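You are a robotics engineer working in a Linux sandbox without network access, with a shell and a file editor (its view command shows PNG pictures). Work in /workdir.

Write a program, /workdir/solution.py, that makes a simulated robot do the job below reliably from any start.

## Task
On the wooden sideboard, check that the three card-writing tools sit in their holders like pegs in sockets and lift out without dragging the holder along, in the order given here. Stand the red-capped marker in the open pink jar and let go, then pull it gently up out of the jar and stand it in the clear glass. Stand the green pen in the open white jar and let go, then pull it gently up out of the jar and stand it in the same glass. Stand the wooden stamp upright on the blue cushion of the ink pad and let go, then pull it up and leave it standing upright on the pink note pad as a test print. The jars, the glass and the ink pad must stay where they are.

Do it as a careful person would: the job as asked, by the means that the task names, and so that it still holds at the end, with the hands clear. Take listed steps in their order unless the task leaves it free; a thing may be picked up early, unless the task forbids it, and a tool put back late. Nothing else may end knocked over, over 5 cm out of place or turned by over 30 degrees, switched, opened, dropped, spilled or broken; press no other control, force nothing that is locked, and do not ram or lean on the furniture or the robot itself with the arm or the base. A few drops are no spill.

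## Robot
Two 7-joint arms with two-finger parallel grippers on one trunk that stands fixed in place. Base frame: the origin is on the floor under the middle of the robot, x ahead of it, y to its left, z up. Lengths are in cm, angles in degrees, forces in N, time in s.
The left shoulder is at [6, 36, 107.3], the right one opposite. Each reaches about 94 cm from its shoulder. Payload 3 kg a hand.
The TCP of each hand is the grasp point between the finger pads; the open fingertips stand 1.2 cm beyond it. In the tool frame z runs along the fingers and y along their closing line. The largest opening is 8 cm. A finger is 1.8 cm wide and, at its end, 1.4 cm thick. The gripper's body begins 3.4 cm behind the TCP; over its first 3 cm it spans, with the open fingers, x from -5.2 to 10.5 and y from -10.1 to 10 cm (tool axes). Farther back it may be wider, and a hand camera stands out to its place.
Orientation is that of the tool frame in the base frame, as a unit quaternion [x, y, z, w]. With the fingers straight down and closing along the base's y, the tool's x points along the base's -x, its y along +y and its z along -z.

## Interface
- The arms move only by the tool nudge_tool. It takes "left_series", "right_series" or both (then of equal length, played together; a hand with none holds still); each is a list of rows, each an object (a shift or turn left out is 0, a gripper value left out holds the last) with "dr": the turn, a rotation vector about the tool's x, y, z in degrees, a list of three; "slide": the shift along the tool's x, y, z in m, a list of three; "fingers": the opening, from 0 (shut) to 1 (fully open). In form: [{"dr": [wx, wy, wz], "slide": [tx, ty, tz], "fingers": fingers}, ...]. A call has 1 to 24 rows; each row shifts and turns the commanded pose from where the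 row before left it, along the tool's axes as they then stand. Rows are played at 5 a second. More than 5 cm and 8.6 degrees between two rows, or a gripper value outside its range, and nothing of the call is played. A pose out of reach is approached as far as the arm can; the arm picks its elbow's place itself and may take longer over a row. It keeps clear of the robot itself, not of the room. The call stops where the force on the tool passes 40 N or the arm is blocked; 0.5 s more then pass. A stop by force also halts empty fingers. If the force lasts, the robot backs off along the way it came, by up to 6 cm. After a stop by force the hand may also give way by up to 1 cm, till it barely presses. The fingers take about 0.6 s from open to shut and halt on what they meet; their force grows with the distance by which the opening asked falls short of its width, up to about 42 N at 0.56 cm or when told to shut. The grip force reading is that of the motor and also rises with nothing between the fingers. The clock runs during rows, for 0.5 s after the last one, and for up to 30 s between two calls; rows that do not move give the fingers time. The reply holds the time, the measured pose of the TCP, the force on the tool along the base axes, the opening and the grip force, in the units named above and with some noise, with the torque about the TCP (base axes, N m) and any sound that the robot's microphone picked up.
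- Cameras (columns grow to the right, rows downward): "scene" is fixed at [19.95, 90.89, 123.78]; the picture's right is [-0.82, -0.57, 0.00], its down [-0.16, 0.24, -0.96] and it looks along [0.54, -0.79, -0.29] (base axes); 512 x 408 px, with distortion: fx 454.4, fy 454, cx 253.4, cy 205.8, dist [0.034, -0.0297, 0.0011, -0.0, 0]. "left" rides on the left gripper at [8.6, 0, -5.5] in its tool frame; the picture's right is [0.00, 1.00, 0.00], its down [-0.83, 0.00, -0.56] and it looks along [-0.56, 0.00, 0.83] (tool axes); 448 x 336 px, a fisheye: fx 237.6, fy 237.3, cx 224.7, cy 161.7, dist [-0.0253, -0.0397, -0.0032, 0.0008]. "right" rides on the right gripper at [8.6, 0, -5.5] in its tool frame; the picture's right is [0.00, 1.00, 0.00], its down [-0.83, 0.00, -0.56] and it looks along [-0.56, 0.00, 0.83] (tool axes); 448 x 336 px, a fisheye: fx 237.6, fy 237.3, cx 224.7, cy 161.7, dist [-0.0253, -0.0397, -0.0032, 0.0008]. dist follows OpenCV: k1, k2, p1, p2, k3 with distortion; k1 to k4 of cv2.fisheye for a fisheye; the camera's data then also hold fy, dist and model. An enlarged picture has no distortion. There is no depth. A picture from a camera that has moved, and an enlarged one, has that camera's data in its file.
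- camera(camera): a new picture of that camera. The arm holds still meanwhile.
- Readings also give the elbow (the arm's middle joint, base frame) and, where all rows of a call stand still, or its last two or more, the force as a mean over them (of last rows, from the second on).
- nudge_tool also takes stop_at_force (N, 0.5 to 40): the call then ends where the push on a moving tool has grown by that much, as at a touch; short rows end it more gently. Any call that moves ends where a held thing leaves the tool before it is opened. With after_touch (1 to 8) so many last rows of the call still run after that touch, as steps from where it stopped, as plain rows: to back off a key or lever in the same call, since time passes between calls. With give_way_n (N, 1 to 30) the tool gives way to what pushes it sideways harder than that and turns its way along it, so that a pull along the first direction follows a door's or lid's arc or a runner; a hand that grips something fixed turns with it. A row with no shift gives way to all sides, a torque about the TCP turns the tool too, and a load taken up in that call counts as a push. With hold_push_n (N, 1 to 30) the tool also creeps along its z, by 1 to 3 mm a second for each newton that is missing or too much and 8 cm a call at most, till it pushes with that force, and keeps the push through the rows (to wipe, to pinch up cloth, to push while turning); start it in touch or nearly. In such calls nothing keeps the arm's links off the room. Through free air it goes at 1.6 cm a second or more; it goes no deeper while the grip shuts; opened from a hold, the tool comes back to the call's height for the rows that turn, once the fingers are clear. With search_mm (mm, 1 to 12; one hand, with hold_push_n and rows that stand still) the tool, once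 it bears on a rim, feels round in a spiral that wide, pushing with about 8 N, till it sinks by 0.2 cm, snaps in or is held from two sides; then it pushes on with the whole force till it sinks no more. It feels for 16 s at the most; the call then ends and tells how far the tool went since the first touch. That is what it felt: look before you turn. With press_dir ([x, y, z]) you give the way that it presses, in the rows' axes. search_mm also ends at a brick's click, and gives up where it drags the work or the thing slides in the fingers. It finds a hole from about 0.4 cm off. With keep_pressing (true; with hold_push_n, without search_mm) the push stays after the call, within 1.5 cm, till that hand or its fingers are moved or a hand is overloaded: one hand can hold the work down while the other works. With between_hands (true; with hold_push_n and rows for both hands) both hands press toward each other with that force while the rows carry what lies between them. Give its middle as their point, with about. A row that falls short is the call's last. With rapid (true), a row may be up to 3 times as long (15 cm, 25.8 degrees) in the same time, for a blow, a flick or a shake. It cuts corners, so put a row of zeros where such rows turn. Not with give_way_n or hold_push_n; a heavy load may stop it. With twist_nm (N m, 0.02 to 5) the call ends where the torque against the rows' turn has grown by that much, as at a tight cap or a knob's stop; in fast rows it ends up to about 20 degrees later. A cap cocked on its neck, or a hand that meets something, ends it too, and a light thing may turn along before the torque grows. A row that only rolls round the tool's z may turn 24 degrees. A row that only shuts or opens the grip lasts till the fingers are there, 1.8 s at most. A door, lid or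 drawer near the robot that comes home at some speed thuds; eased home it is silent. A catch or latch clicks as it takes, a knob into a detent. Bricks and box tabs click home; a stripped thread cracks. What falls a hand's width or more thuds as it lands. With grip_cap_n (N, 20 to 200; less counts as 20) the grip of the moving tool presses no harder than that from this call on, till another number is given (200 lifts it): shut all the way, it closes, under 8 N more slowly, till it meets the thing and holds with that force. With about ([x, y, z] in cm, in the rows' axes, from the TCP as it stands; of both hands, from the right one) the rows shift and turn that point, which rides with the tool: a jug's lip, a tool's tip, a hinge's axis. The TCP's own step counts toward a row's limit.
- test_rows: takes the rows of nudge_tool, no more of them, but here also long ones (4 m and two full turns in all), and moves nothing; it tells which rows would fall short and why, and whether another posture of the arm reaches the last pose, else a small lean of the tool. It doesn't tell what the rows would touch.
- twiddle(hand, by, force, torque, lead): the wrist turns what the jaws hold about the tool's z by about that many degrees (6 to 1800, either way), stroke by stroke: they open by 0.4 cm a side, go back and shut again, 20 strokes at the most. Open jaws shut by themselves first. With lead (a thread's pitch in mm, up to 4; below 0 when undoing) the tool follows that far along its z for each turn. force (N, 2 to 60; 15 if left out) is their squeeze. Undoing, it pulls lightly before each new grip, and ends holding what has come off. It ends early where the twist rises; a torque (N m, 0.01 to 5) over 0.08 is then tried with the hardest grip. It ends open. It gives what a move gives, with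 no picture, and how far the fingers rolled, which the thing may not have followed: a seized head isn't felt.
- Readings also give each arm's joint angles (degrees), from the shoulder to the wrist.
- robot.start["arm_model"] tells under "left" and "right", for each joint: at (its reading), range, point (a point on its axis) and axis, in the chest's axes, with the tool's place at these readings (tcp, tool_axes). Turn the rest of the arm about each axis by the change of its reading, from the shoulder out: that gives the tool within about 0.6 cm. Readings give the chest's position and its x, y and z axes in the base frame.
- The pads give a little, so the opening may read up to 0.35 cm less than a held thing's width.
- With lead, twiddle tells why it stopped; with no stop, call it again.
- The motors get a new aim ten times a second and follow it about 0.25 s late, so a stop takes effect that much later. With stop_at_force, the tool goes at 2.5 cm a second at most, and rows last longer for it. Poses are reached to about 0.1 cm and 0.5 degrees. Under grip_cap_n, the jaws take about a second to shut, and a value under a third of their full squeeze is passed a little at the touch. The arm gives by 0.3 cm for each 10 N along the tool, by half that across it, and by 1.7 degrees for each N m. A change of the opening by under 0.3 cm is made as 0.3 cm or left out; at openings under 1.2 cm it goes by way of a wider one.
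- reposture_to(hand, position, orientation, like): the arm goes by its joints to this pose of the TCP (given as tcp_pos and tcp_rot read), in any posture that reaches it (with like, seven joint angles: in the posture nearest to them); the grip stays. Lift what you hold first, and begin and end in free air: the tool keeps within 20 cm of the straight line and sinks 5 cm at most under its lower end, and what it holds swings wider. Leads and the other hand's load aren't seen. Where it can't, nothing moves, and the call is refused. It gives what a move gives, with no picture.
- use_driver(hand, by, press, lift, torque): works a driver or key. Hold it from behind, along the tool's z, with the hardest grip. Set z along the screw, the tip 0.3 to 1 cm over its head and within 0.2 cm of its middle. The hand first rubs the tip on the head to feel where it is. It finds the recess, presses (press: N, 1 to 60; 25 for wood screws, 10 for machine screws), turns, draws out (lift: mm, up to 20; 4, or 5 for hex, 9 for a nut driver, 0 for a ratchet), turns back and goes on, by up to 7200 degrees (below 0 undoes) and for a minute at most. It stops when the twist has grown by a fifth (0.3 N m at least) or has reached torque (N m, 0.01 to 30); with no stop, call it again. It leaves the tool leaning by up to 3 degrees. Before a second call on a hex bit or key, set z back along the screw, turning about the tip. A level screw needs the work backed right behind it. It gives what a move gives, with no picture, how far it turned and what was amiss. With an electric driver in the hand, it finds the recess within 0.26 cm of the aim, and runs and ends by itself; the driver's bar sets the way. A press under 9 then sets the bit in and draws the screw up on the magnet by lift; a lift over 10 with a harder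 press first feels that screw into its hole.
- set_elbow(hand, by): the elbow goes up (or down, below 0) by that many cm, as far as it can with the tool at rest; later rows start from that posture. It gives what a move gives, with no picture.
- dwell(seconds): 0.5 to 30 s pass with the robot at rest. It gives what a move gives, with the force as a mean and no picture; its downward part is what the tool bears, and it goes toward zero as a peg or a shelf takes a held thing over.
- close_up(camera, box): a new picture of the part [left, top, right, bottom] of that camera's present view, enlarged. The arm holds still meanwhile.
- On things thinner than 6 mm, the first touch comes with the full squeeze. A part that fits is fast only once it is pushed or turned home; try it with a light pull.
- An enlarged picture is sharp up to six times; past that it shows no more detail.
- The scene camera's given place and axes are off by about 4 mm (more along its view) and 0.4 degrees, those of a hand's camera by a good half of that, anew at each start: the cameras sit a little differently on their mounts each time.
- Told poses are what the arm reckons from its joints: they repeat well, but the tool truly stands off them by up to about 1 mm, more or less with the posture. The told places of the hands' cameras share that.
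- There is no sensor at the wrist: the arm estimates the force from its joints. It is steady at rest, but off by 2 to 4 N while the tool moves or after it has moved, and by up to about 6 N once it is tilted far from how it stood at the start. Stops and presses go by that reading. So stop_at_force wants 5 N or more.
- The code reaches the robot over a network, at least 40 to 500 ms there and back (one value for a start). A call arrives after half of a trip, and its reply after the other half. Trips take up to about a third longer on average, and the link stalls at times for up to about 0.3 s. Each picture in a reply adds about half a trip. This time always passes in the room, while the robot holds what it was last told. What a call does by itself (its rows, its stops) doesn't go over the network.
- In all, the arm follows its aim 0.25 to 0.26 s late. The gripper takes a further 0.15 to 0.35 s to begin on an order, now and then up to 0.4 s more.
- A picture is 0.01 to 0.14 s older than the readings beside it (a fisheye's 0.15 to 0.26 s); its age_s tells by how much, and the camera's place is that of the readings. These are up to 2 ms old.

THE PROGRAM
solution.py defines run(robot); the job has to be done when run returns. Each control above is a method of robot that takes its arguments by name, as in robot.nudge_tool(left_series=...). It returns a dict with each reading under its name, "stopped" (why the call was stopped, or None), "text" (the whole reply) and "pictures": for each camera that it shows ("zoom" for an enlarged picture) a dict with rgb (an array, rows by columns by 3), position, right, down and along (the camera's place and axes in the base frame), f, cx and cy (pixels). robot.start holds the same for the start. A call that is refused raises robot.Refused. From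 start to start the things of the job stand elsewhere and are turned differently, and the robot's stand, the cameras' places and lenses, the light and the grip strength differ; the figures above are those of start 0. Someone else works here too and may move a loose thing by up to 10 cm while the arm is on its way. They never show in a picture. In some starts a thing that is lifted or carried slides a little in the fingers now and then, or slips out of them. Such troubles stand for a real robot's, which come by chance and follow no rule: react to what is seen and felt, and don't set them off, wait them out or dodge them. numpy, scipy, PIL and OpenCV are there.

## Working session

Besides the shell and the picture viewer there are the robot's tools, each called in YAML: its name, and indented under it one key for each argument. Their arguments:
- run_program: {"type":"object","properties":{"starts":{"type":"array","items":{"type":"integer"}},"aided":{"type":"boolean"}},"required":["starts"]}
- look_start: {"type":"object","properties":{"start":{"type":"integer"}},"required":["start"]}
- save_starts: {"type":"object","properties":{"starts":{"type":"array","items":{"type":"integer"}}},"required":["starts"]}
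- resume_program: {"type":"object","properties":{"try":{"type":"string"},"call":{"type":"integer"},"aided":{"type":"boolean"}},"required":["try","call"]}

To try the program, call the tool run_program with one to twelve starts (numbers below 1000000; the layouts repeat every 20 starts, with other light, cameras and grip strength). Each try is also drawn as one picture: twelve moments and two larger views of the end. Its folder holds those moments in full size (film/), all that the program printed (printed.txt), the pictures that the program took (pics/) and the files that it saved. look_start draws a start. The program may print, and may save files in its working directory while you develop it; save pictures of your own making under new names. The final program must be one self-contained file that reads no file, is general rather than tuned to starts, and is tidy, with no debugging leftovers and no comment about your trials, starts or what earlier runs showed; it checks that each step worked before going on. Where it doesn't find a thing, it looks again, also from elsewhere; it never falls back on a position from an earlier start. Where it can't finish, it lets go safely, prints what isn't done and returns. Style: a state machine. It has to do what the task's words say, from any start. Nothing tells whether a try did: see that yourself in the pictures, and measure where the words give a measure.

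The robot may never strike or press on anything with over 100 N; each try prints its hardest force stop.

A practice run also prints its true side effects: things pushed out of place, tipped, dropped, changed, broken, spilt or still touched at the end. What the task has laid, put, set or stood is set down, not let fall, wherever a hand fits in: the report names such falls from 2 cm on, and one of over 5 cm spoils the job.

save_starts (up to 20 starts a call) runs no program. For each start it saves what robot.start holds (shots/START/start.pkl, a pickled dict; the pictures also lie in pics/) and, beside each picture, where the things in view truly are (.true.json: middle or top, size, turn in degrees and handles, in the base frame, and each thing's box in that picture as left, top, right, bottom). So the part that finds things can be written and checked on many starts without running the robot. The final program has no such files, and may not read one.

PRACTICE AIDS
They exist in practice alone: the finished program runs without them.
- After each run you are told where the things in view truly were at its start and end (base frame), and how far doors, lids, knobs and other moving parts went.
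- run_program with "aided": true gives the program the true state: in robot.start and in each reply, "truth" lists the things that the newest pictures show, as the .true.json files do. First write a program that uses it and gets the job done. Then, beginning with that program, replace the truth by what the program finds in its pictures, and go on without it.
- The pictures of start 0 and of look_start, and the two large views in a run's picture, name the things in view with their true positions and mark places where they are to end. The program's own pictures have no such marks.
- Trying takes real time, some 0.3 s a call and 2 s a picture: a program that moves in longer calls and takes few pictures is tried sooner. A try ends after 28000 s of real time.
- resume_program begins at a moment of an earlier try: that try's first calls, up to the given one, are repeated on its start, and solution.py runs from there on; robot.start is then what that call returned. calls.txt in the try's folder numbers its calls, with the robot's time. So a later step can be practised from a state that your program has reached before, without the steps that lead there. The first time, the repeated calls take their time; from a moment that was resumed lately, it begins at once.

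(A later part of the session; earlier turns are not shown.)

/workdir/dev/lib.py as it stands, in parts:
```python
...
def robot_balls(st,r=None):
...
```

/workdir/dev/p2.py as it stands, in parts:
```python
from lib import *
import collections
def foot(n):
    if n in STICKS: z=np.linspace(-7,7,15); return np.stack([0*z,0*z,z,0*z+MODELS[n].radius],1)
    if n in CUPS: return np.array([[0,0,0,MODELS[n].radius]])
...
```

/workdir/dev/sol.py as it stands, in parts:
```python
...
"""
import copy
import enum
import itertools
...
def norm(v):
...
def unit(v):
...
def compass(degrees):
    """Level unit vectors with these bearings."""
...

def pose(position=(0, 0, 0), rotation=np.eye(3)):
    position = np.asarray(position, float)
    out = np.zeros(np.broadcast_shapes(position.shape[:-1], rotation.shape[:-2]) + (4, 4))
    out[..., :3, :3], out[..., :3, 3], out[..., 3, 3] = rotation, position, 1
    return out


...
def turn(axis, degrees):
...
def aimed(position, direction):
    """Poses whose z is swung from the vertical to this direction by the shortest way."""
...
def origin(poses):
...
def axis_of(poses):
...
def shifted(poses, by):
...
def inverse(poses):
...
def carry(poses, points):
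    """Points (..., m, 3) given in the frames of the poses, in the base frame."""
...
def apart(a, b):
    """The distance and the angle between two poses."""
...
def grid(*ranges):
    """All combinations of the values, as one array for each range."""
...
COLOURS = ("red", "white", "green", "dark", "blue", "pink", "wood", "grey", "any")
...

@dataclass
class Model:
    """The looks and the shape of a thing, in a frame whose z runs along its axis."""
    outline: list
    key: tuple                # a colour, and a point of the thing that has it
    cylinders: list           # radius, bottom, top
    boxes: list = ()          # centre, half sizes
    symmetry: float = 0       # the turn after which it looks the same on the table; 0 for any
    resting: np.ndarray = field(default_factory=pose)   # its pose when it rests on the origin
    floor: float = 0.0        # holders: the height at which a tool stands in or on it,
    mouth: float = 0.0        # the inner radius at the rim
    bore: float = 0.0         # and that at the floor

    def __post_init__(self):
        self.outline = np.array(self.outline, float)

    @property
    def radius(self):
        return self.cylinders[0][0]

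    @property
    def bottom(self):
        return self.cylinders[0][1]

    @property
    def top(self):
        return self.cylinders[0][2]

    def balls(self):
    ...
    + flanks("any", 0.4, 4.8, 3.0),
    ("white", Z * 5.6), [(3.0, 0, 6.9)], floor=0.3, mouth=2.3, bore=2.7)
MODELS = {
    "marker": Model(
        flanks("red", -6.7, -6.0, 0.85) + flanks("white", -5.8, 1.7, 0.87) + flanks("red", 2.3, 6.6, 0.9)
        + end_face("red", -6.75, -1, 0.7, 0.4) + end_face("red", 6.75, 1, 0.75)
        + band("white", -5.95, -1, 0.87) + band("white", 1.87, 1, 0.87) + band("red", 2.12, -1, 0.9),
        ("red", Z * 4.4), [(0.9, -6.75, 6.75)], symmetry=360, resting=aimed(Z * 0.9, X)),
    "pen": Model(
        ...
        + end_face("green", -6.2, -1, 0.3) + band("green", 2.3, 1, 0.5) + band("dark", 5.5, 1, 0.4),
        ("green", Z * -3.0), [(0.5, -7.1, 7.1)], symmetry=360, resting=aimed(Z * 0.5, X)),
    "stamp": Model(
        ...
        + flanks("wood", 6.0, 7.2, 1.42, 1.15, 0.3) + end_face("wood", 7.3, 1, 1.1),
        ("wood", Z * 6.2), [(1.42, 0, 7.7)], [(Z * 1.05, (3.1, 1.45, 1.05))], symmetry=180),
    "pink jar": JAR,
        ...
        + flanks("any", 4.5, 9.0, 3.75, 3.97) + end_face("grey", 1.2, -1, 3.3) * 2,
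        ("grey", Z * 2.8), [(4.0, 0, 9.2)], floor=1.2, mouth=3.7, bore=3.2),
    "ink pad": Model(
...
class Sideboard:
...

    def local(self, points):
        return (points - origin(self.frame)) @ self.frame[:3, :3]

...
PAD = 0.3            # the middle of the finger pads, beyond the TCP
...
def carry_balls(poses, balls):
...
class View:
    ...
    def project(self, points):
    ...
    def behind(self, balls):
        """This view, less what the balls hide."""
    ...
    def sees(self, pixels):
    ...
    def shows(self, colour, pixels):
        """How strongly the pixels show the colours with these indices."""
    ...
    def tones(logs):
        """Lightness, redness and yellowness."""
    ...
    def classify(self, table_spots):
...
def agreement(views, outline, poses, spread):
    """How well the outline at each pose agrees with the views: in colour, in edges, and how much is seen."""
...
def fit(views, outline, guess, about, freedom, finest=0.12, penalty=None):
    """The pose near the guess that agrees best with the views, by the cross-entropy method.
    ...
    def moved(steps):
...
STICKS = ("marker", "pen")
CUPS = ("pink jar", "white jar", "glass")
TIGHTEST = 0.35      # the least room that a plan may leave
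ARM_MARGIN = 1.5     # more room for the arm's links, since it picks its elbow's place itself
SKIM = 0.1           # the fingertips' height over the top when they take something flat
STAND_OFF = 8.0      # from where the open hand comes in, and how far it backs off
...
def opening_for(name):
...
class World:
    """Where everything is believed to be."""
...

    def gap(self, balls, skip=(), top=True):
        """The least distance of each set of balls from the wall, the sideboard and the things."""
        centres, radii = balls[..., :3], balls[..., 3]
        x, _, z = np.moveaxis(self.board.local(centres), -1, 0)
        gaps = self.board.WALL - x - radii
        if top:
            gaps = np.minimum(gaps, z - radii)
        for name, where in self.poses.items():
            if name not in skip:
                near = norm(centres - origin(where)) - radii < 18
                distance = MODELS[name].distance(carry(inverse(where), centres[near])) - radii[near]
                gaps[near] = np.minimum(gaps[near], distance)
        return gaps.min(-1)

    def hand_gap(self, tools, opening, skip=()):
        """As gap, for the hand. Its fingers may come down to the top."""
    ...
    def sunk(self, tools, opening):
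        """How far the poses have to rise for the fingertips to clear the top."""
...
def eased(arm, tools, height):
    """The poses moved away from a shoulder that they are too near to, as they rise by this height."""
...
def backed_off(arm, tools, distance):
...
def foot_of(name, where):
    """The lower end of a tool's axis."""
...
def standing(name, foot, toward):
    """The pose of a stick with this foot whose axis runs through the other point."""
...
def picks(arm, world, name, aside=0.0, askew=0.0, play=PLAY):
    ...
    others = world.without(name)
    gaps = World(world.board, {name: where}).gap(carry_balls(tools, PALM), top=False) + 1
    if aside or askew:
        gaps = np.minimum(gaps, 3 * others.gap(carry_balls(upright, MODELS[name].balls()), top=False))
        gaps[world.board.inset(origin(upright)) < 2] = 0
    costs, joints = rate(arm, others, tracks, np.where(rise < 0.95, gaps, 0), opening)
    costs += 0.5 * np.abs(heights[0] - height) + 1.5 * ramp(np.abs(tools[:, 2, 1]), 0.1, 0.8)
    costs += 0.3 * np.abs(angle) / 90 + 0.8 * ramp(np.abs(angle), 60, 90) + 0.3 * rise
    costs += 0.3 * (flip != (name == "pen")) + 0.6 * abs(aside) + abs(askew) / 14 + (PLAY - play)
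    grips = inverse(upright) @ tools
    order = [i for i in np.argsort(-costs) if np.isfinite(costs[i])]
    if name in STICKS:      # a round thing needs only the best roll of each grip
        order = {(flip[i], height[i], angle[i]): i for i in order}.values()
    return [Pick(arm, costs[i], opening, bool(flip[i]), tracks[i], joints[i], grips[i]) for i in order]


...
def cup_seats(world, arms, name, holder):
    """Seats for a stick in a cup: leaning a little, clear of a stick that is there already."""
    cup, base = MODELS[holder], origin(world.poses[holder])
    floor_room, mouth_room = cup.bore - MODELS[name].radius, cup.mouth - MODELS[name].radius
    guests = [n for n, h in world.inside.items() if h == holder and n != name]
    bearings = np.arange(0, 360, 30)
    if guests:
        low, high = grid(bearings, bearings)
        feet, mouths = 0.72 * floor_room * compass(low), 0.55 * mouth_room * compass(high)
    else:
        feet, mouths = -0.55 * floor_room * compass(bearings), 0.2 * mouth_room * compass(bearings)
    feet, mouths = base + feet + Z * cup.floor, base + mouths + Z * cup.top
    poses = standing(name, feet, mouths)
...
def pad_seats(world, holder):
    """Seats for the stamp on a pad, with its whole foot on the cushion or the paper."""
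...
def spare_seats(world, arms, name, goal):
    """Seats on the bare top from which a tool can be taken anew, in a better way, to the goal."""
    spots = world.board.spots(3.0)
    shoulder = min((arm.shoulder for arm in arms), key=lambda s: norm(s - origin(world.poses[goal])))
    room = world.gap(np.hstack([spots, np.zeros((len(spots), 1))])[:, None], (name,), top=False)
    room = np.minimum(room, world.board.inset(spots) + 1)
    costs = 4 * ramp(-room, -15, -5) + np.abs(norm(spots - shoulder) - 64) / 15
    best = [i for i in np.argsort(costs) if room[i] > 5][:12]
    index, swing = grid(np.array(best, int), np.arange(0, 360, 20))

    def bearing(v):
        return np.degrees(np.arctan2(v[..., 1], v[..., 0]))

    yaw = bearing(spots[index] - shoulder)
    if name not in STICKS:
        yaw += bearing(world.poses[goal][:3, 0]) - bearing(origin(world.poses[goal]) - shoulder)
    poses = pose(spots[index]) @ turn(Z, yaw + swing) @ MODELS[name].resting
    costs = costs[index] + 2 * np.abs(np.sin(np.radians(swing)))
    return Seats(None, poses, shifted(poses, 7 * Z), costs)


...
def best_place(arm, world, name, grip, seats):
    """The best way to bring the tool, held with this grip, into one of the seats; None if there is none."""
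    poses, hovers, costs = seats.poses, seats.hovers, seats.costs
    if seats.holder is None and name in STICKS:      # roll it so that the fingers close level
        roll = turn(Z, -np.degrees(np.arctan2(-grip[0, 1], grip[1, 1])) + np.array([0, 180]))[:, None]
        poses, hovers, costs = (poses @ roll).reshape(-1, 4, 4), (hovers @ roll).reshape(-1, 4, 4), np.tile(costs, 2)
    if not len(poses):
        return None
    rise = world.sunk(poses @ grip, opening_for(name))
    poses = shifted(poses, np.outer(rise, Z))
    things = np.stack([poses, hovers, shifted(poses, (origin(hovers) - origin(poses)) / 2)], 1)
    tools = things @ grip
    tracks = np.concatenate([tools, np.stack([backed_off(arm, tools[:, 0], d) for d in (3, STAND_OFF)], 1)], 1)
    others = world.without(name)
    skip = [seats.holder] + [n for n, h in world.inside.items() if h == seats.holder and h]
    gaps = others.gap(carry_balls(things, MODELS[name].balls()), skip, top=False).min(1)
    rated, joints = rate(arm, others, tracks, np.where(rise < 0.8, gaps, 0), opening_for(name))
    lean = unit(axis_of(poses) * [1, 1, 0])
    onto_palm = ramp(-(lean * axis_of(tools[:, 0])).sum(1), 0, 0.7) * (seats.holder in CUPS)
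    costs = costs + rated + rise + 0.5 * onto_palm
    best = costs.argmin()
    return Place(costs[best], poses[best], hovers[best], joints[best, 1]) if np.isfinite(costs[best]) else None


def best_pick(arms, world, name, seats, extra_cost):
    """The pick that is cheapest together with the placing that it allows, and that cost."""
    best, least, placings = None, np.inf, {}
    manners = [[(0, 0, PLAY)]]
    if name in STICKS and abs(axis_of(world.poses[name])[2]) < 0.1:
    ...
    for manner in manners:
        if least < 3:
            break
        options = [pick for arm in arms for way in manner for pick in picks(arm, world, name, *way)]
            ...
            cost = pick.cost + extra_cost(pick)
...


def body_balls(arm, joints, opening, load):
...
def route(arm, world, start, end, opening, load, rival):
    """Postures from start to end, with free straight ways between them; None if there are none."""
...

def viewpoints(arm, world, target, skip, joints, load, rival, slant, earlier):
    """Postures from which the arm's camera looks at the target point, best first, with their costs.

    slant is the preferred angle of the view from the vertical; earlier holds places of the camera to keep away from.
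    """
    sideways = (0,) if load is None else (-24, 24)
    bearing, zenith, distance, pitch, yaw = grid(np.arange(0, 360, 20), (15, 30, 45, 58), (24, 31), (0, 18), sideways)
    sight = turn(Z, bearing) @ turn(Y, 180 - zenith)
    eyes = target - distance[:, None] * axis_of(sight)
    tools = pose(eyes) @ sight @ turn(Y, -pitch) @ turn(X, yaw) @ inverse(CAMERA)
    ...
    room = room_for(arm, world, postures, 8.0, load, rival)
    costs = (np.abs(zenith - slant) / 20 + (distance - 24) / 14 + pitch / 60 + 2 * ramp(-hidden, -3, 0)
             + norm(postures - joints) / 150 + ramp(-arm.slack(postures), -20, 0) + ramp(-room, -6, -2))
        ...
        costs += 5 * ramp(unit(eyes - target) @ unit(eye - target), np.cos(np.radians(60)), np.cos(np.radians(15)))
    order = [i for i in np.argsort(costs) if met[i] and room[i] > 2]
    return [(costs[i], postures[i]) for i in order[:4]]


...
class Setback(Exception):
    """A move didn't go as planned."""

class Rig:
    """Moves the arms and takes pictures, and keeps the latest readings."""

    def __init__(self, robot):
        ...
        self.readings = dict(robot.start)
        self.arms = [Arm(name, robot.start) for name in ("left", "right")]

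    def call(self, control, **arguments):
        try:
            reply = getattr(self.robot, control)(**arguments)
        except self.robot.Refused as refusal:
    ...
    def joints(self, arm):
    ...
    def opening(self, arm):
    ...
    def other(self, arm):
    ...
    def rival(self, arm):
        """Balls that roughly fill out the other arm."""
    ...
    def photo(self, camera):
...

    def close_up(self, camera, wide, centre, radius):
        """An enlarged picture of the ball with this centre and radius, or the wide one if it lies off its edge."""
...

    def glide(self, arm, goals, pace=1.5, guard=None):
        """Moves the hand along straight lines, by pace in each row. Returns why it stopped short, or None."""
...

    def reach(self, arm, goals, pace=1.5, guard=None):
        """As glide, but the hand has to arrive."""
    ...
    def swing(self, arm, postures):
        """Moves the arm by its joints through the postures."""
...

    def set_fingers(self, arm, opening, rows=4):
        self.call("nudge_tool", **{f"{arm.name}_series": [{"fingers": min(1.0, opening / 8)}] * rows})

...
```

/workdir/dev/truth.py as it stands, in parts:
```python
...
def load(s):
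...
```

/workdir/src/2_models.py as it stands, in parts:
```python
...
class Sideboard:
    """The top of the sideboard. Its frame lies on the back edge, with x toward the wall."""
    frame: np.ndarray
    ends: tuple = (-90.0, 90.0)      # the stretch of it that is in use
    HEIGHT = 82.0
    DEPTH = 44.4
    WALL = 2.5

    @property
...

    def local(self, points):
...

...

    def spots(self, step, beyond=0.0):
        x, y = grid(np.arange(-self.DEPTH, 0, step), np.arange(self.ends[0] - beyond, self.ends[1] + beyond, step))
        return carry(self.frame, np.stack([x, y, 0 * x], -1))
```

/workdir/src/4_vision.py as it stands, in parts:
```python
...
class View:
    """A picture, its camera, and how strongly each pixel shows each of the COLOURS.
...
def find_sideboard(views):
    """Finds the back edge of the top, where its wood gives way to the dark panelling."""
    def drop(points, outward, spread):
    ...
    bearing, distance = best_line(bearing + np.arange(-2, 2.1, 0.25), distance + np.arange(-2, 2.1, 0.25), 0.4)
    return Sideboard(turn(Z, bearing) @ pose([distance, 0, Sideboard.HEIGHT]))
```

View /tmp/a.png

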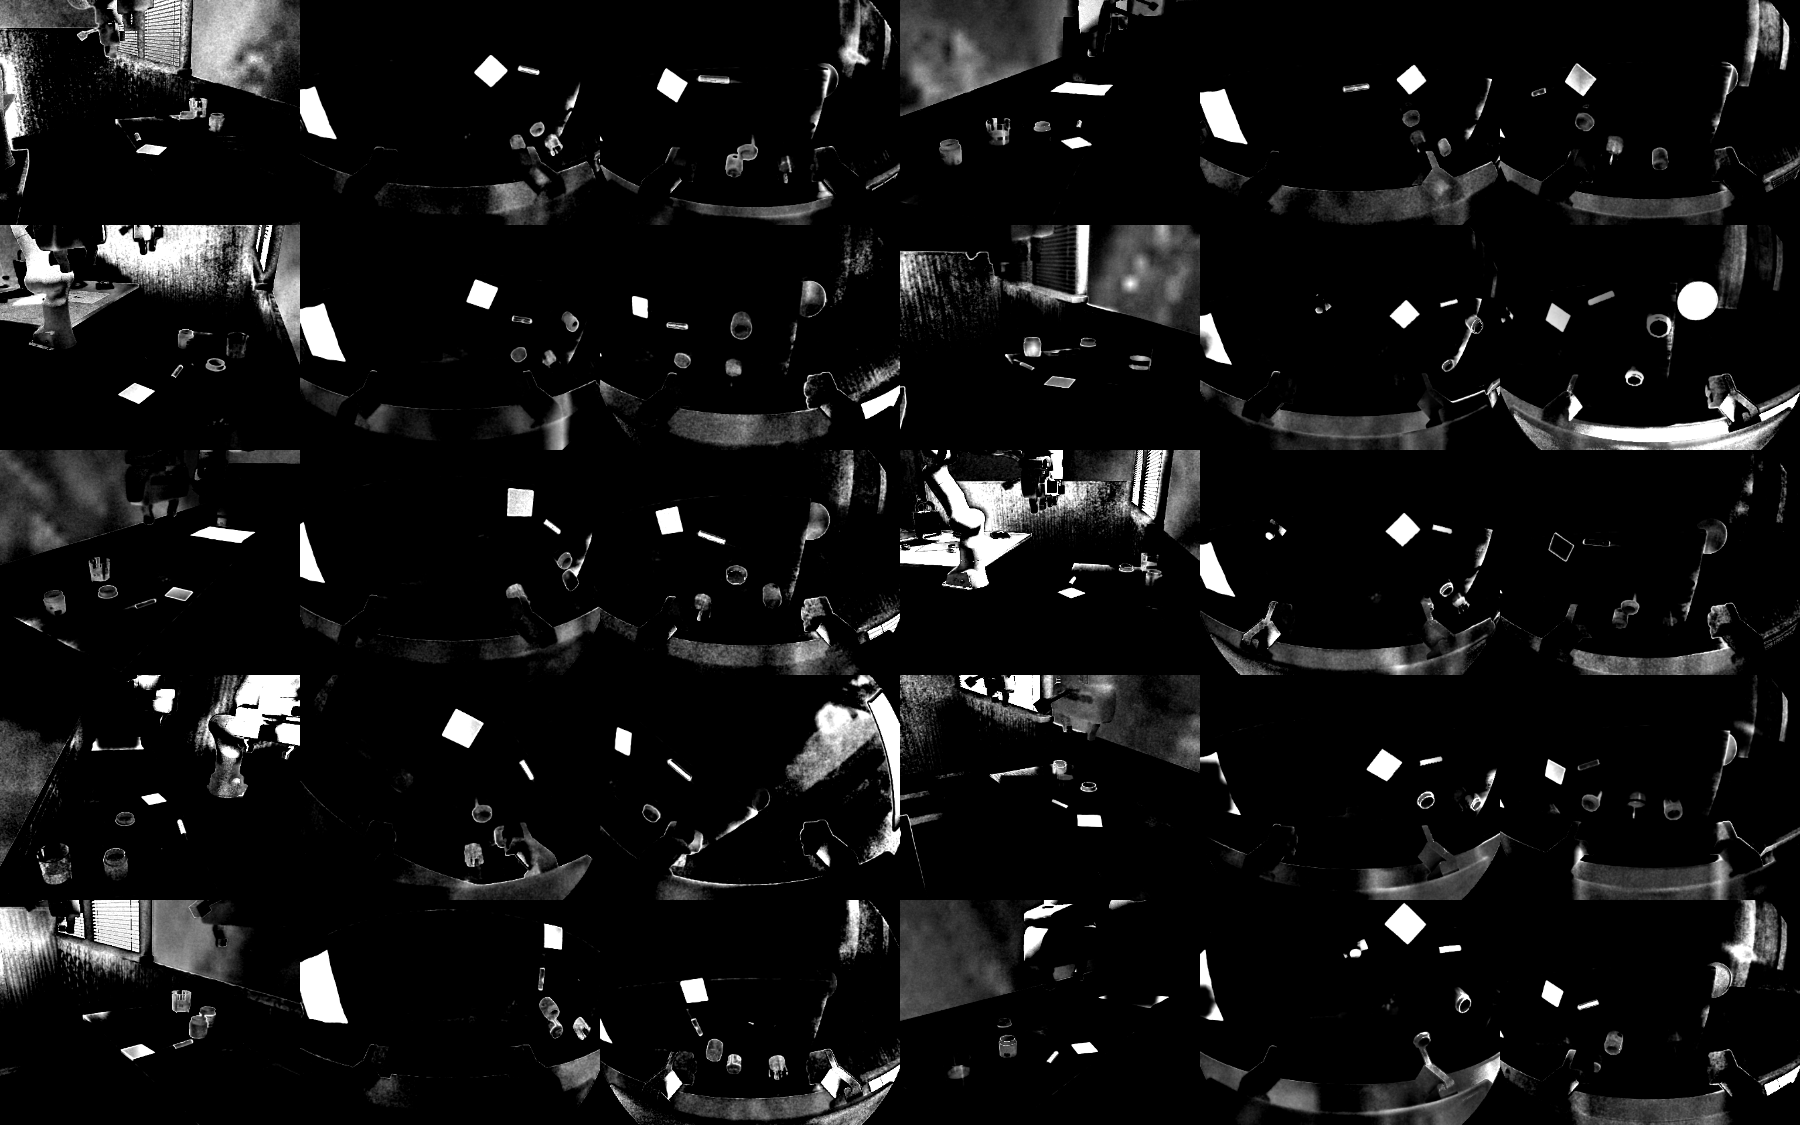

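```bash
cd /workdir && python3 - <<'E'
p='src/4_vision.py'; s=open(p).read()
s=s.replace('''    """Finds the back edge of the top, where its wood gives way to the dark panelling."""''','''    """Finds the back edge and the near end of the top, where its wood gives way to what is darker."""''')
s=s.replace('''    return Sideboard(turn(Z, bearing) @ pose([distance, 0, Sideboard.HEIGHT]))
''','''    frame = turn(Z, bearing) @ pose([distance, 0, Sideboard.HEIGHT])
    ends = np.arange(0, 110, 0.5)
    lines = ends[:, None, None] * Y - np.arange(1, Sideboard.DEPTH - 1, 1.5)[:, None] * X
    total, count = drop(carry(frame, lines), frame[:3, 1], 1.0)
    return Sideboard(frame, (-Sideboard.REACH, ends[np.argmax(total / (count + 15))]))
''')
open(p,'w').write(s)
p='src/2_models.py'; s=open(p).read()
s=s.replace('''    ends: tuple = (-90.0, 90.0)      # the stretch of it that is in use
''','''    ends: tuple
''').replace('''    WALL = 2.5
''','''    WALL = 2.5       # the least room behind the back edge
    REACH = 85.0     # the far end lies beyond the arms' reach
''').replace('''    def spots(self, step, beyond=0.0):
        x, y = grid(np.arange(-self.DEPTH, 0, step), np.arange(self.ends[0] - beyond, self.ends[1] + beyond, step))''','''    def spots(self, step):
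        x, y = grid(np.arange(-self.DEPTH, 0, step), np.arange(*self.ends, step))''')
open(p,'w').write(s)
E
cd dev && cat > v4.py <<'E'
from lib import *
for s in range(60):
    st,T=truth.load(s)
    V=[View(p,robot_balls(st)) for p in st['pictures'].values()]
    b=find_sideboard(V)
    y=b.local(np.array([t.get('centre',t.get('top')) for t in T.values()]))[:,1]
    print(s,b.ends[1],round(y.max()),end=' | ' if s%10<9 else '\n')
E
OMP_NUM_THREADS=1 python3 v4.py
```

```text
0 57.5 51 | 1 58.0 50 | 2 53.5 50 | 3 58.0 41 | 4 53.0 45 | 5 52.5 42 | 6 52.5 47 | 7 52.5 44 | 8 52.5 47 | 9 57.0 52
10 48.5 42 | 11 52.5 48 | 12 54.0 50 | 13 45.5 38 | 14 54.0 46 | 15 58.0 51 | 16 53.5 47 | 17 53.5 45 | 18 58.5 42 | 19 54.0 35
20 57.5 51 | 21 58.0 49 | 22 53.0 49 | 23 58.5 42 | 24 53.0 45 | 25 53.5 42 | 26 52.5 47 | 27 53.0 44 | 28 53.5 48 | 29 57.5 52
30 48.5 43 | 31 53.0 48 | 32 52.0 50 | 33 48.0 39 | 34 53.5 47 | 35 59.0 51 | 36 53.0 46 | 37 53.5 45 | 38 56.5 41 | 39 53.5 34
40 58.0 51 | 41 57.5 50 | 42 53.5 49 | 43 58.5 42 | 44 53.5 45 | 45 53.5 42 | 46 53.0 47 | 47 52.5 43 | 48 53.5 49 | 49 58.0 53
50 47.5 42 | 51 53.0 49 | 52 53.0 50 | 53 49.0 40 | 54 52.5 46 | 55 58.5 52 | 56 52.5 47 | 57 54.0 46 | 58 59.0 43 | 59 53.0 34
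```

```bash
cd /workdir && git init -q 2>/dev/null; git mv -k src/6_rig.py src/7_rig.py 2>/dev/null; [ -f src/6_rig.py ] && mv src/6_rig.py src/7_rig.py
python3 - <<'E'
p='src/2_models.py'; s=open(p).read()
s=s.replace('''    resting: np.ndarray = field(default_factory=pose)   # its pose when it rests on the origin
''','''    restings: tuple = (pose(),)      # the poses in which it can rest on the origin, the usual one first
''')
s=s.replace('''    bore: float = 0.0         # and that at the floor
''','''    bore: float = 0.0         # and that at the floor,
    opaque: float = 0.0       # and up to where it hides what stands in it
''')
s=s.replace('floor=0.3, mouth=2.3, bore=2.7)','floor=0.4, mouth=2.3, bore=2.7, opaque=6.9)')
s=s.replace('floor=1.2, mouth=3.7, bore=3.2)','floor=1.2, mouth=3.7, bore=3.2, opaque=4.5)')
s=s.replace('resting=aimed(Z * 0.9, X))','restings=(aimed(Z * 0.9, X),))').replace('resting=aimed(Z * 0.5, X))','restings=(aimed(Z * 0.5, X),))')
s=s.replace('''[(Z * 1.05, (3.1, 1.45, 1.05))], symmetry=180),''','''[(Z * 1.05, (3.1, 1.45, 1.05))], symmetry=360,
        restings=(pose(), aimed(Z * 1.45, Y), aimed(Z * 3.65, X - 0.38 * Z))),''')
s=s.replace('''    def local(self, points):''','''    @property
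    def bearing(self):
        return bearing_of(self.frame[:3, 0])

    def local(self, points):''')
open(p,'w').write(s)
p='src/1_geometry.py'; s=open(p).read()
s=s.replace('''def pose(position''','''def bearing_of(v):
    return np.degrees(np.arctan2(v[..., 1], v[..., 0]))


def pose(position''')
open(p,'w').write(s)
p='src/5_planning.py'; s=open(p).read()
s=s.replace('''CUPS = ("pink jar", "white jar", "glass")
''','''TOOLS = STICKS + ("stamp",)
JARS = ("pink jar", "white jar")
CUPS = JARS + ("glass",)
PADS = ("ink pad", "note pad")
''')
s=s.replace('''

    def bearing(v):
        return np.degrees(np.arctan2(v[..., 1], v[..., 0]))

''','''
''').replace('yaw = bearing(spots','yaw = bearing_of(spots').replace('yaw += bearing(world.poses[goal][:3, 0]) - bearing(origin','yaw += bearing_of(world.poses[goal][:3, 0]) - bearing_of(origin').replace('MODELS[name].resting\n','MODELS[name].restings[0]\n')
s=s.replace('''    def gap(self, balls''','''    def guests(self, holder):
        return [name for name, where in self.inside.items() if holder and where == holder]

    def level(self, points):
        """The height of the top, or of the pad on it, under each point."""
        heights = np.zeros(points.shape[:-1])
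        for name in set(PADS) & set(self.poses):
            local = carry(inverse(self.poses[name]), points)
            for centre, half in MODELS[name].boxes:
                over = (np.abs(local - centre) < half)[..., :2].all(-1)
                heights[over] = min(2 * half[2], MODELS[name].floor)
        return self.board.height + heights

    def gap(self, balls''')
s=s.replace('guests = [n for n, h in world.inside.items() if h == holder and n != name]','guests = [guest for guest in world.guests(holder) if guest != name]')
s=s.replace('skip = [seats.holder] + [n for n, h in world.inside.items() if h == seats.holder and h]','skip = [seats.holder] + world.guests(seats.holder)')
s=s.replace('SKIM = 0.1 ','SKIM = 0.12')
s=s.replace('''        if least < 3:
            break''','''        if least < 4.5:
            break''')
s=s.replace('costs += 0.3 * (flip != (name == "pen"))','costs += 0.8 * (flip != (name == "pen"))')
s=s.replace('''def viewpoints(arm, world, target, skip, joints, load, rival, slant, earlier):
    """Postures from which the arm's camera looks at the target point, best first, with their costs.

    slant is the preferred angle of the view from the vertical; earlier holds places of the camera to keep away from.
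    """''','''def viewpoints(arm, world, target, skip, joints, load, rival, slant, nearest, earlier):
    """Postures from which the arm's camera looks at the target point, best first.

    slant and nearest are the preferred angle from the vertical and distance; earlier holds places of the
    camera to keep away from.
    """''')
s=s.replace('''    bearing, zenith, distance, pitch, yaw = grid(np.arange(0, 360, 20), (15, 30, 45, 58), (24, 31), (0, 18), sideways)
''','''    bearing, zenith, farther, pitch, yaw = grid(np.arange(0, 360, 20), (15, 30, 45, 58), (0, 7), (0, 18), sideways)
''').replace('eyes = target - distance[:, None] * axis_of(sight)','eyes = target - (nearest + farther[:, None]) * axis_of(sight)').replace('(distance - 24) / 14','farther / 14')
s=s.replace('''    order = [i for i in np.argsort(costs) if met[i] and room[i] > 2]
    return [(costs[i], postures[i]) for i in order[:4]]
''','''    return [postures[i] for i in np.argsort(costs) if met[i] and room[i] > 2][:5]


def rest_posture(arm, board, eye):
    """A posture that is out of the other arm's way and out of the view of the camera at this place."""
    side, outward = np.sign(arm.shoulder[1]), np.array([65, 80, 52, 95])
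    postures = np.tile([0.0, -35, 0, 135, 0, 80, 0], (len(outward), 1))
    postures[:, 0] = side * (max(side * board.bearing, -20) + outward) * np.sign(arm.axes[0, 2])
    sight = np.linspace(eye, board.spots(10).mean(0) + 30 * board.frame[:3, 1], 20)
    balls = body_balls(arm, postures, 8.0, None)
    room = (norm(balls[:, :, None, :3] - sight) - balls[..., 3:]).min((1, 2))
    return postures[np.minimum(room, 14).argmax()]
''')
open(p,'w').write(s)

p='src/7_rig.py'; s=open(p).read()
a=s.index('    def close_up('); b=s.index('    def glide(')
s=s[:a]+s[b:]
s=s.replace('''class Rig:''','''@dataclass
class Load:
    """A tool in a hand."""
    arm: Arm
    name: str
    grip: np.ndarray        # the hand in the frame of the tool as that is to stand
    flipped: bool

    def balls(self):
        return carry_balls(inverse(self.grip), MODELS[self.name].balls())

    def pose(self, hand):
        return hand @ inverse(self.grip) @ turn(Y, 180 * self.flipped)


class Rig:''')
s=s.replace('''("left", "right")]

''','''("left", "right")]
        self.active = None
        self.load = None

''',1)
s=s.replace('''    def set_fingers(''','''    def load_balls(self, arm):
        return self.load.balls() if self.load and self.load.arm is arm else None

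    def travel(self, arm, world, postures):
        """Takes the arm to the first of the postures that it has a free way to."""
        for posture in postures:
            way = route(arm, world, self.joints(arm), posture, self.opening(arm), self.load_balls(arm), self.rival(arm))
            if way:
                return self.swing(arm, way)
        raise Setback(f"the {arm.name} arm has no free way")

    def park(self, arm, world):
        posture = rest_posture(arm, world.board, np.array(self.robot.start["pictures"]["scene"]["position"]))
        if np.abs(posture - self.joints(arm)).max() > 10:
            self.travel(arm, world, [posture])

    def take_turn(self, arm, world):
        """Makes room for this arm to work."""
        if self.active is not arm:
            self.park(self.other(arm), world)
            self.active = arm

    def set_fingers(''')
open(p,'w').write(s)
E
cat > src/6_finding.py <<'E'
# ---------------------------------------------------------------------------- finding things

FAINT = 0.4          # the score under which a thing counts as not seen,
CLEAR = 0.6          # and that over which it counts as plainly seen
NEAR = 17.0          # how far around its last place a thing is looked for first


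@dataclass
class Sighting:
    pose: np.ndarray
    holder: str = None
    score: float = 0.0
    seen: float = 0.0       # how many views of the whole outline the score rests on


def unhidden(views, world, name):
    """The views, less what other things hide of this one."""
    point = origin(world.poses[name])
    solid = set(world.poses) & set(TOOLS + JARS) - {name, world.inside.get(name)}
    return [view.behind(np.vstack([np.zeros((0, 4))] + [
        carry_balls(world.poses[other], MODELS[other].balls()) for other in solid
        if norm(origin(world.poses[other]) - view.eye) < norm(point - view.eye) - 2])) for view in views]


def bare_outline(world, name, where, holder):
    """The part of a thing's outline that its holder leaves in sight."""
    outline = MODELS[name].outline
    if holder not in CUPS:
        return outline
    return outline[carry(where, outline[:, :3])[:, 2] > world.board.height + MODELS[holder].opaque + 0.3]


def graded(views, world, name, where, holder):
    colour, edges, seen = agreement(views, bare_outline(world, name, where, holder), where[None], 0.5)
    return Sighting(where, holder, colour[0] + 0.3 * edges[0], seen[0])


def rests_level(world, name, where, holder):
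    """Whether the thing rests on one level, so that a single view tells its pose."""
    if name not in TOOLS:
        return True
    return holder not in CUPS and np.ptp(world.level(carry(where, MODELS[name].balls()[:, :3]))) < 0.1


def pad_under(world, name, where):
    """The pad on whose cushion or paper the stamp stands upright, if any."""
    if name == "stamp" and axis_of(where)[2] > 0.97:
        for pad in set(PADS) & set(world.poses):
            if (np.abs(origin(inverse(world.poses[pad]) @ where)[:2]) < (2.2, 1.6 if pad == "ink pad" else 2.2)).all():
                return pad
    return None


def refined(views, world, name, where, holder, slack):
    """The best sighting within about slack of this pose."""
    model = MODELS[name]
    outline = bare_outline(world, name, where, holder)
    finest = min(0.5, min(norm(view.eye - origin(where)) for view in views) / 150)
    if holder in CUPS:
        cup, base = MODELS[holder], origin(world.poses[holder])

        def misfit(poses):
            foot = foot_of(name, poses) - base
            mouth = foot + axis_of(poses) * ((cup.top - foot[:, 2]) / axis_of(poses)[:, 2])[:, None]
            return 0.3 * ((foot[:, 2] - cup.floor) ** 2 + np.maximum(norm(foot[:, :2]) + model.radius - cup.bore - 0.5, 0) ** 2
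                          + np.maximum(norm(mouth[:, :2]) + model.radius - cup.mouth, 0) ** 2)

        about = where @ pose(outline[:, :3].mean(0))
        best = fit(views, outline, where, about, slack * np.array([1, 1, 0.5, 9, 9, 0]), finest, misfit)
    elif len(views) > 1 and not rests_level(world, name, where, holder):
        best = fit(views, outline, where, where, slack * np.array([1, 1, 1, 9, 9, 9 * (name not in STICKS)]), finest)
    else:
        freedom = slack * np.array([1, 1, 0, 0, 0, 12 * bool(model.symmetry)])
        best = fit(views, outline, where, pose(origin(where)), freedom, finest)
    return graded(views, world, name, best, holder if holder in CUPS else pad_under(world, name, best))


def rough_scores(views, outline, poses):
    return np.concatenate([np.dot((1, 0.3), agreement(views, outline, block, 0.7)[:2])
                           for block in np.array_split(poses, 1 + len(poses) // 4000)])


def poses_on_top(views, world, name, spots, resting):
    """The poses, resting this way, that put the thing's key colour on a spot where the views show it."""
    model = MODELS[name]
    colour, point = COLOURS.index(model.key[0]), carry(resting, model.key[1][None])[0]
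    if name in TOOLS:
        spots = np.column_stack([spots[:, :2], world.level(spots)])

    def shown(points):
        pixels = [view.project(points + Z * point[2]) for view in views]
        seen = np.array([view.sees(p) for view, p in zip(views, pixels)])
        return (np.array([view.shows(colour, p) for view, p in zip(views, pixels)]) * seen).sum(0) / np.maximum(seen.sum(0), 1)

    hint = shown(spots)
    spots, hint = spots[hint > 0.2], hint[hint > 0.2]
    hint -= 0.6 * shown(spots[:, None] + 7.5 * compass(np.arange(0, 360, 60))).mean(1)
    turns = turn(Z, np.arange(0, model.symmetry or 1, 12)) @ pose(-point * [1, 1, 0]) @ resting
    return (pose(spots[np.argsort(-hint)[:700 if model.symmetry else 3000]])[:, None] @ turns).reshape(-1, 4, 4)


def on_top(views, world, name, spots, count, avoid=()):
    """The likeliest sightings of the thing on the top, clear of the cups and of the places to avoid."""
    model = MODELS[name]
    poses = np.concatenate([poses_on_top(views, world, name, spots, resting) for resting in model.restings])
    for place in [origin(world.poses[cup]) for cup in CUPS if cup in world.poses and cup != name] + list(avoid):
        poses = poses[norm((origin(poses) - place)[:, :2]) > 3.3]
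    scores = rough_scores(views, model.outline[::3], poses) if len(poses) else np.zeros(1)
    found = []
    while len(found) < count and scores.max() > 0.1:
        guess = poses[scores.argmax()]
        found.append(refined(views, world, name, guess, None, 0.7))
        distance, angle = apart(poses, guess)
        scores[(distance < 5) & ((angle < 80) | (model.symmetry < 360))] = 0
    return found


def in_cup(views, world, name, holder):
    """The likeliest sightings of a stick in the cup, one for either end up."""
    cup, base, radius = MODELS[holder], origin(world.poses[holder]), MODELS[name].radius
    low, high, out = grid(np.arange(0, 360, 45), np.arange(0, 360, 15), (0.4, 0.9))
    upright = standing(name, base + (cup.bore - radius) * compass(low) + Z * cup.floor,
                       base + out[:, None] * (cup.mouth - radius) * compass(high) + Z * cup.top)
    found = []
    for poses in (upright, upright @ turn(Y, 180)):
        scores = rough_scores(views, bare_outline(world, name, poses[0], holder), poses)
        if scores.max() > 0.2:
            found.append(refined(views, world, name, poses[scores.argmax()], holder, 0.5))
    return found


def best_sighting(views, world, name, near=None, avoid=()):
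    """Where the views show the thing most likely: near this point, or anywhere on the sideboard."""
    def around(points):
        return np.full(points.shape[:-1], True) if near is None else norm((points - near)[..., :2]) < NEAR

    spots = world.board.spots(0.6)
    found = on_top(views, world, name, spots[around(spots)], 2, avoid)
    for cup in CUPS:
        if name in STICKS and cup in world.poses and around(origin(world.poses[cup])):
            found += in_cup(views, world, name, cup)
    return max(found, key=lambda sighting: sighting.score, default=Sighting(pose()))


def redness(views, where):
    """How much redder than its neck the label of a jar is."""
    values = []
    for view in views:
        around = compass(bearing_of(view.eye - origin(where)) + np.linspace(-55, 55, 12))
        label, neck = (view.project(origin(where) + radius * around + np.array(heights)[:, None, None] * Z)
                       for radius, heights in ((3.0, (1.4, 2.2, 3.0, 3.8)), (2.6, (5.9, 6.4))))
        if view.sees(label).mean() > 0.6 and view.sees(neck).mean() > 0.6:
            label, neck = (np.median(view.tones(view.pick(view.logs, p[view.sees(p)]))[1]) for p in (label, neck))
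            values.append(label - neck)
    return np.mean(values) if values else 0.1


def in_hand(view, load, hand, slack):
    """The grip that the picture of the hand's own camera shows, within about slack of the believed one."""
    outline, guess = MODELS[load.name].outline, load.pose(hand)
    along = axis_of(guess)
    across = unit(np.cross(hand[:3, 1], along))
    about = pose(origin(hand) + PAD * axis_of(hand), np.column_stack([across, np.cross(along, across), along]))
    freedom = slack * np.array([0.4, 0.15, 1, 1.5, 7, 0 if load.name in STICKS else 5])
    best = fit([view], outline, guess, about, freedom, 0.1)
    colour, edges, _ = agreement([view], outline, best[None], 0.3)
    return inverse(best @ turn(Y, 180 * load.flipped)) @ hand, colour[0] + 0.3 * edges[0]


E
cat > src/8_lookout.py <<'E'
class Lookout:
    """Keeps the world up to date with the cameras."""

    def __init__(self, rig):
        self.rig = rig
        views = [rig.view(picture) for picture in rig.robot.start["pictures"].values()]
        self.world = World(find_sideboard(views))
        self.first_views = [view.classify(self.world.board.spots(2.0)) for view in views]
        self.blur = {}          # grows with how far off, and how flat, the view was that each pose comes from
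        self.proof = {}         # the close views of the things whose pose is sure

    def note(self, name, sighting, blur=np.inf):
        """Takes the sighting for the thing's pose. What stands in or on it has moved along."""
        world = self.world
        shift = origin(sighting.pose) - origin(world.poses.get(name, sighting.pose))
        if norm(shift) > 1.2:
            self.proof.pop(name, None)
            for guest in world.guests(name):
                world.poses[guest] = shifted(world.poses[guest], shift)
                self.proof.pop(guest, None)
        world.poses[name], world.inside[name], self.blur[name] = sighting.pose, sighting.holder, blur

    def forget(self, name):
        for record in (self.world.poses, self.world.inside, self.proof):
            record.pop(name, None)

    def survey(self):
        """Finds all things roughly, and the cups, which the arms have to keep clear of, exactly."""
        for name in CUPS + PADS + TOOLS:
            sighting = best_sighting(self.first_views, self.world, name)
            if sighting.score > FAINT:
                self.note(name, sighting)
        for name in CUPS:
            self.find(name)
        self.tell_jars_apart()

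    def tell_jars_apart(self):
        pink, white = (redness(self.proof[jar], self.world.poses[jar]) for jar in JARS)
        if pink < white:
            for record in (self.world.poses, self.blur, self.proof):
                record[JARS[0]], record[JARS[1]] = record[JARS[1]], record[JARS[0]]

    def picture(self, camera):
        return self.rig.photo(camera).classify(self.world.board.spots(2.0))

    def past_load(self, view):
        load = self.rig.load
        return view.behind(carry_balls(self.rig.tool(load.arm), load.balls())) if load else view

    def follow(self, view, names):
        """Sharpens the poses of the things that the view shows, and notes those that were moved."""
        world = self.world
        for name in [name for name in CUPS + PADS + TOOLS if name in names and name in world.poses]:
            where, holder = world.poses[name], world.inside[name]
            views = unhidden([self.past_load(view)], world, name)
            offset = view.eye - origin(where)
            blur = norm(offset) ** 2 / max(offset[2], 1)
            here = graded(views, world, name, where, holder)
            if here.seen < 0.6 or norm(offset) / view.picture["f"] > 0.27:
                continue
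            if here.score < CLEAR or blur < self.blur[name]:
                here = refined(views, world, name, where, holder, 0.5)
            if here.score < CLEAR:
                there = best_sighting(views, world, name, origin(where))
                if there.score > max(CLEAR, here.score + 0.2):
                    self.note(name, there)
            elif blur < self.blur[name] and rests_level(world, name, where, holder):
                self.note(name, here, blur)

    def look_at(self, point, name, slant, nearest, earlier):
        """A picture of this point from a good side, away from the earlier views."""
        rig, world = self.rig, self.world
        arms = sorted(rig.arms, key=lambda arm: norm(arm.shoulder - point) - 14 * (arm is rig.active))
        skip = [name, world.inside.get(name)] + world.guests(name)
        for arm in [rig.load.arm] if rig.load else arms:
            rig.take_turn(arm, world)
            postures = viewpoints(arm, world, point, skip, rig.joints(arm), rig.load_balls(arm), rig.rival(arm),
                                  slant, nearest, [view.eye for view in earlier])
            if postures:
                rig.travel(arm, world, postures)
                view = self.picture(arm.name)
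                self.follow(view, set(world.poses) - {name})
                return self.past_load(view)
        raise Setback(f"no camera can be brought near the {name}")

    def measure(self, name):
        """Looks at the thing from close by till its pose is sure. False if it isn't about there."""
        world, views, misses = self.world, [], 0
        while len(views) < 4 and misses < 2:
            where = world.poses[name]
            standing_up = world.inside[name] in CUPS
            point = origin(where) + 3 * Z * (standing_up or name in CUPS + ("stamp",))
            slant = 50 if standing_up else 38 if name in CUPS + ("stamp",) else 15
            views.append(self.look_at(point, name, slant, 24, views))
            latest = unhidden(views[-2:], world, name)
            sighting = best_sighting(latest, world, name, origin(world.poses[name]))
            if sighting.score < FAINT:
                misses += 1
                continue
            self.note(name, sighting)
            enough = len(views) > 1 or rests_level(world, name, sighting.pose, sighting.holder)
            if enough and sighting.score > CLEAR - 0.06 * (len(views) - 1) and apart(sighting.pose, where)[0] < 6:
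                self.note(name, refined(latest, world, name, sighting.pose, sighting.holder, 0.3), 34)
                self.proof[name] = latest
                return True
        return False

    def find(self, name):
        """Makes sure of the thing's pose. Where it isn't at its last place, looks all over the sideboard."""
        world, decoys = self.world, []
        if name in world.poses and self.measure(name):
            return
        last = origin(world.poses.get(name, world.board.frame))
        stations = carry(world.board.frame, np.array(
            [[-22, y, 0] for y in np.arange(world.board.ends[1] - 14, -50, -26)]))
        views = []
        for station in 2 * sorted(stations, key=lambda station: norm(station - last)):
            self.forget(name)
            views.append(self.look_at(station, name, 20, 40, views[-len(stations):][:1] * (len(views) >= len(stations))))
            sighting = best_sighting([views[-1], self.past_load(self.picture("scene"))], world, name, avoid=decoys)
            if sighting.score > FAINT:
                self.note(name, sighting)
                if self.measure(name):
                    return
                decoys.append(origin(sighting.pose))
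        self.forget(name)
        raise Missing(name)


E
cat > src/9_job.py <<'E'
# ----------------------------------------------------------------------------------- the job

STEPS = (("marker", "pink jar"), ("marker", "glass"), ("pen", "white jar"), ("pen", "glass"),
         ("stamp", "ink pad"), ("stamp", "note pad"))
HOMES = dict(STEPS)      # where each tool ends
PATIENCE = 30            # how often one step may be begun or planned anew
TOUCH = 5.0              # N: the push that tells that a tool has come down,
GENTLE = 7.0             # and the most that the hand may meet on its way in or out


class State(enum.Enum):
    """Each state is handled by the method of Job with its name, which returns the next state."""
    SURVEY = "survey"
    CHOOSE = "choose"
    APPROACH = "approach"
    GRASP = "grasp"
    LIFT = "lift"
    CARRY = "carry"
    SET_DOWN = "set_down"
    LET_GO = "let_go"
    CHECK = "check"
    RECOVER = "recover"
    REVIEW = "review"
    FINISH = "finish"
    DONE = "done"


class Job:
    def __init__(self, robot):
        self.rig = Rig(robot)
        self.lookout = Lookout(self.rig)
        self.world = self.lookout.world
        self.done, self.given_up = set(), set()
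        self.effort = collections.Counter()
        self.step = STEPS[0]
        self.reviewed = False
        self.pick = self.place = self.seats = None
        self.failed_picks = []

    def run(self):
        state = State.SURVEY
        while state is not State.DONE:
            try:
                state = getattr(self, state.value)()
            except Setback as setback:
                print(f"{state.value}: {setback}")
                state = self.after(state, setback)

    def after(self, state, setback):
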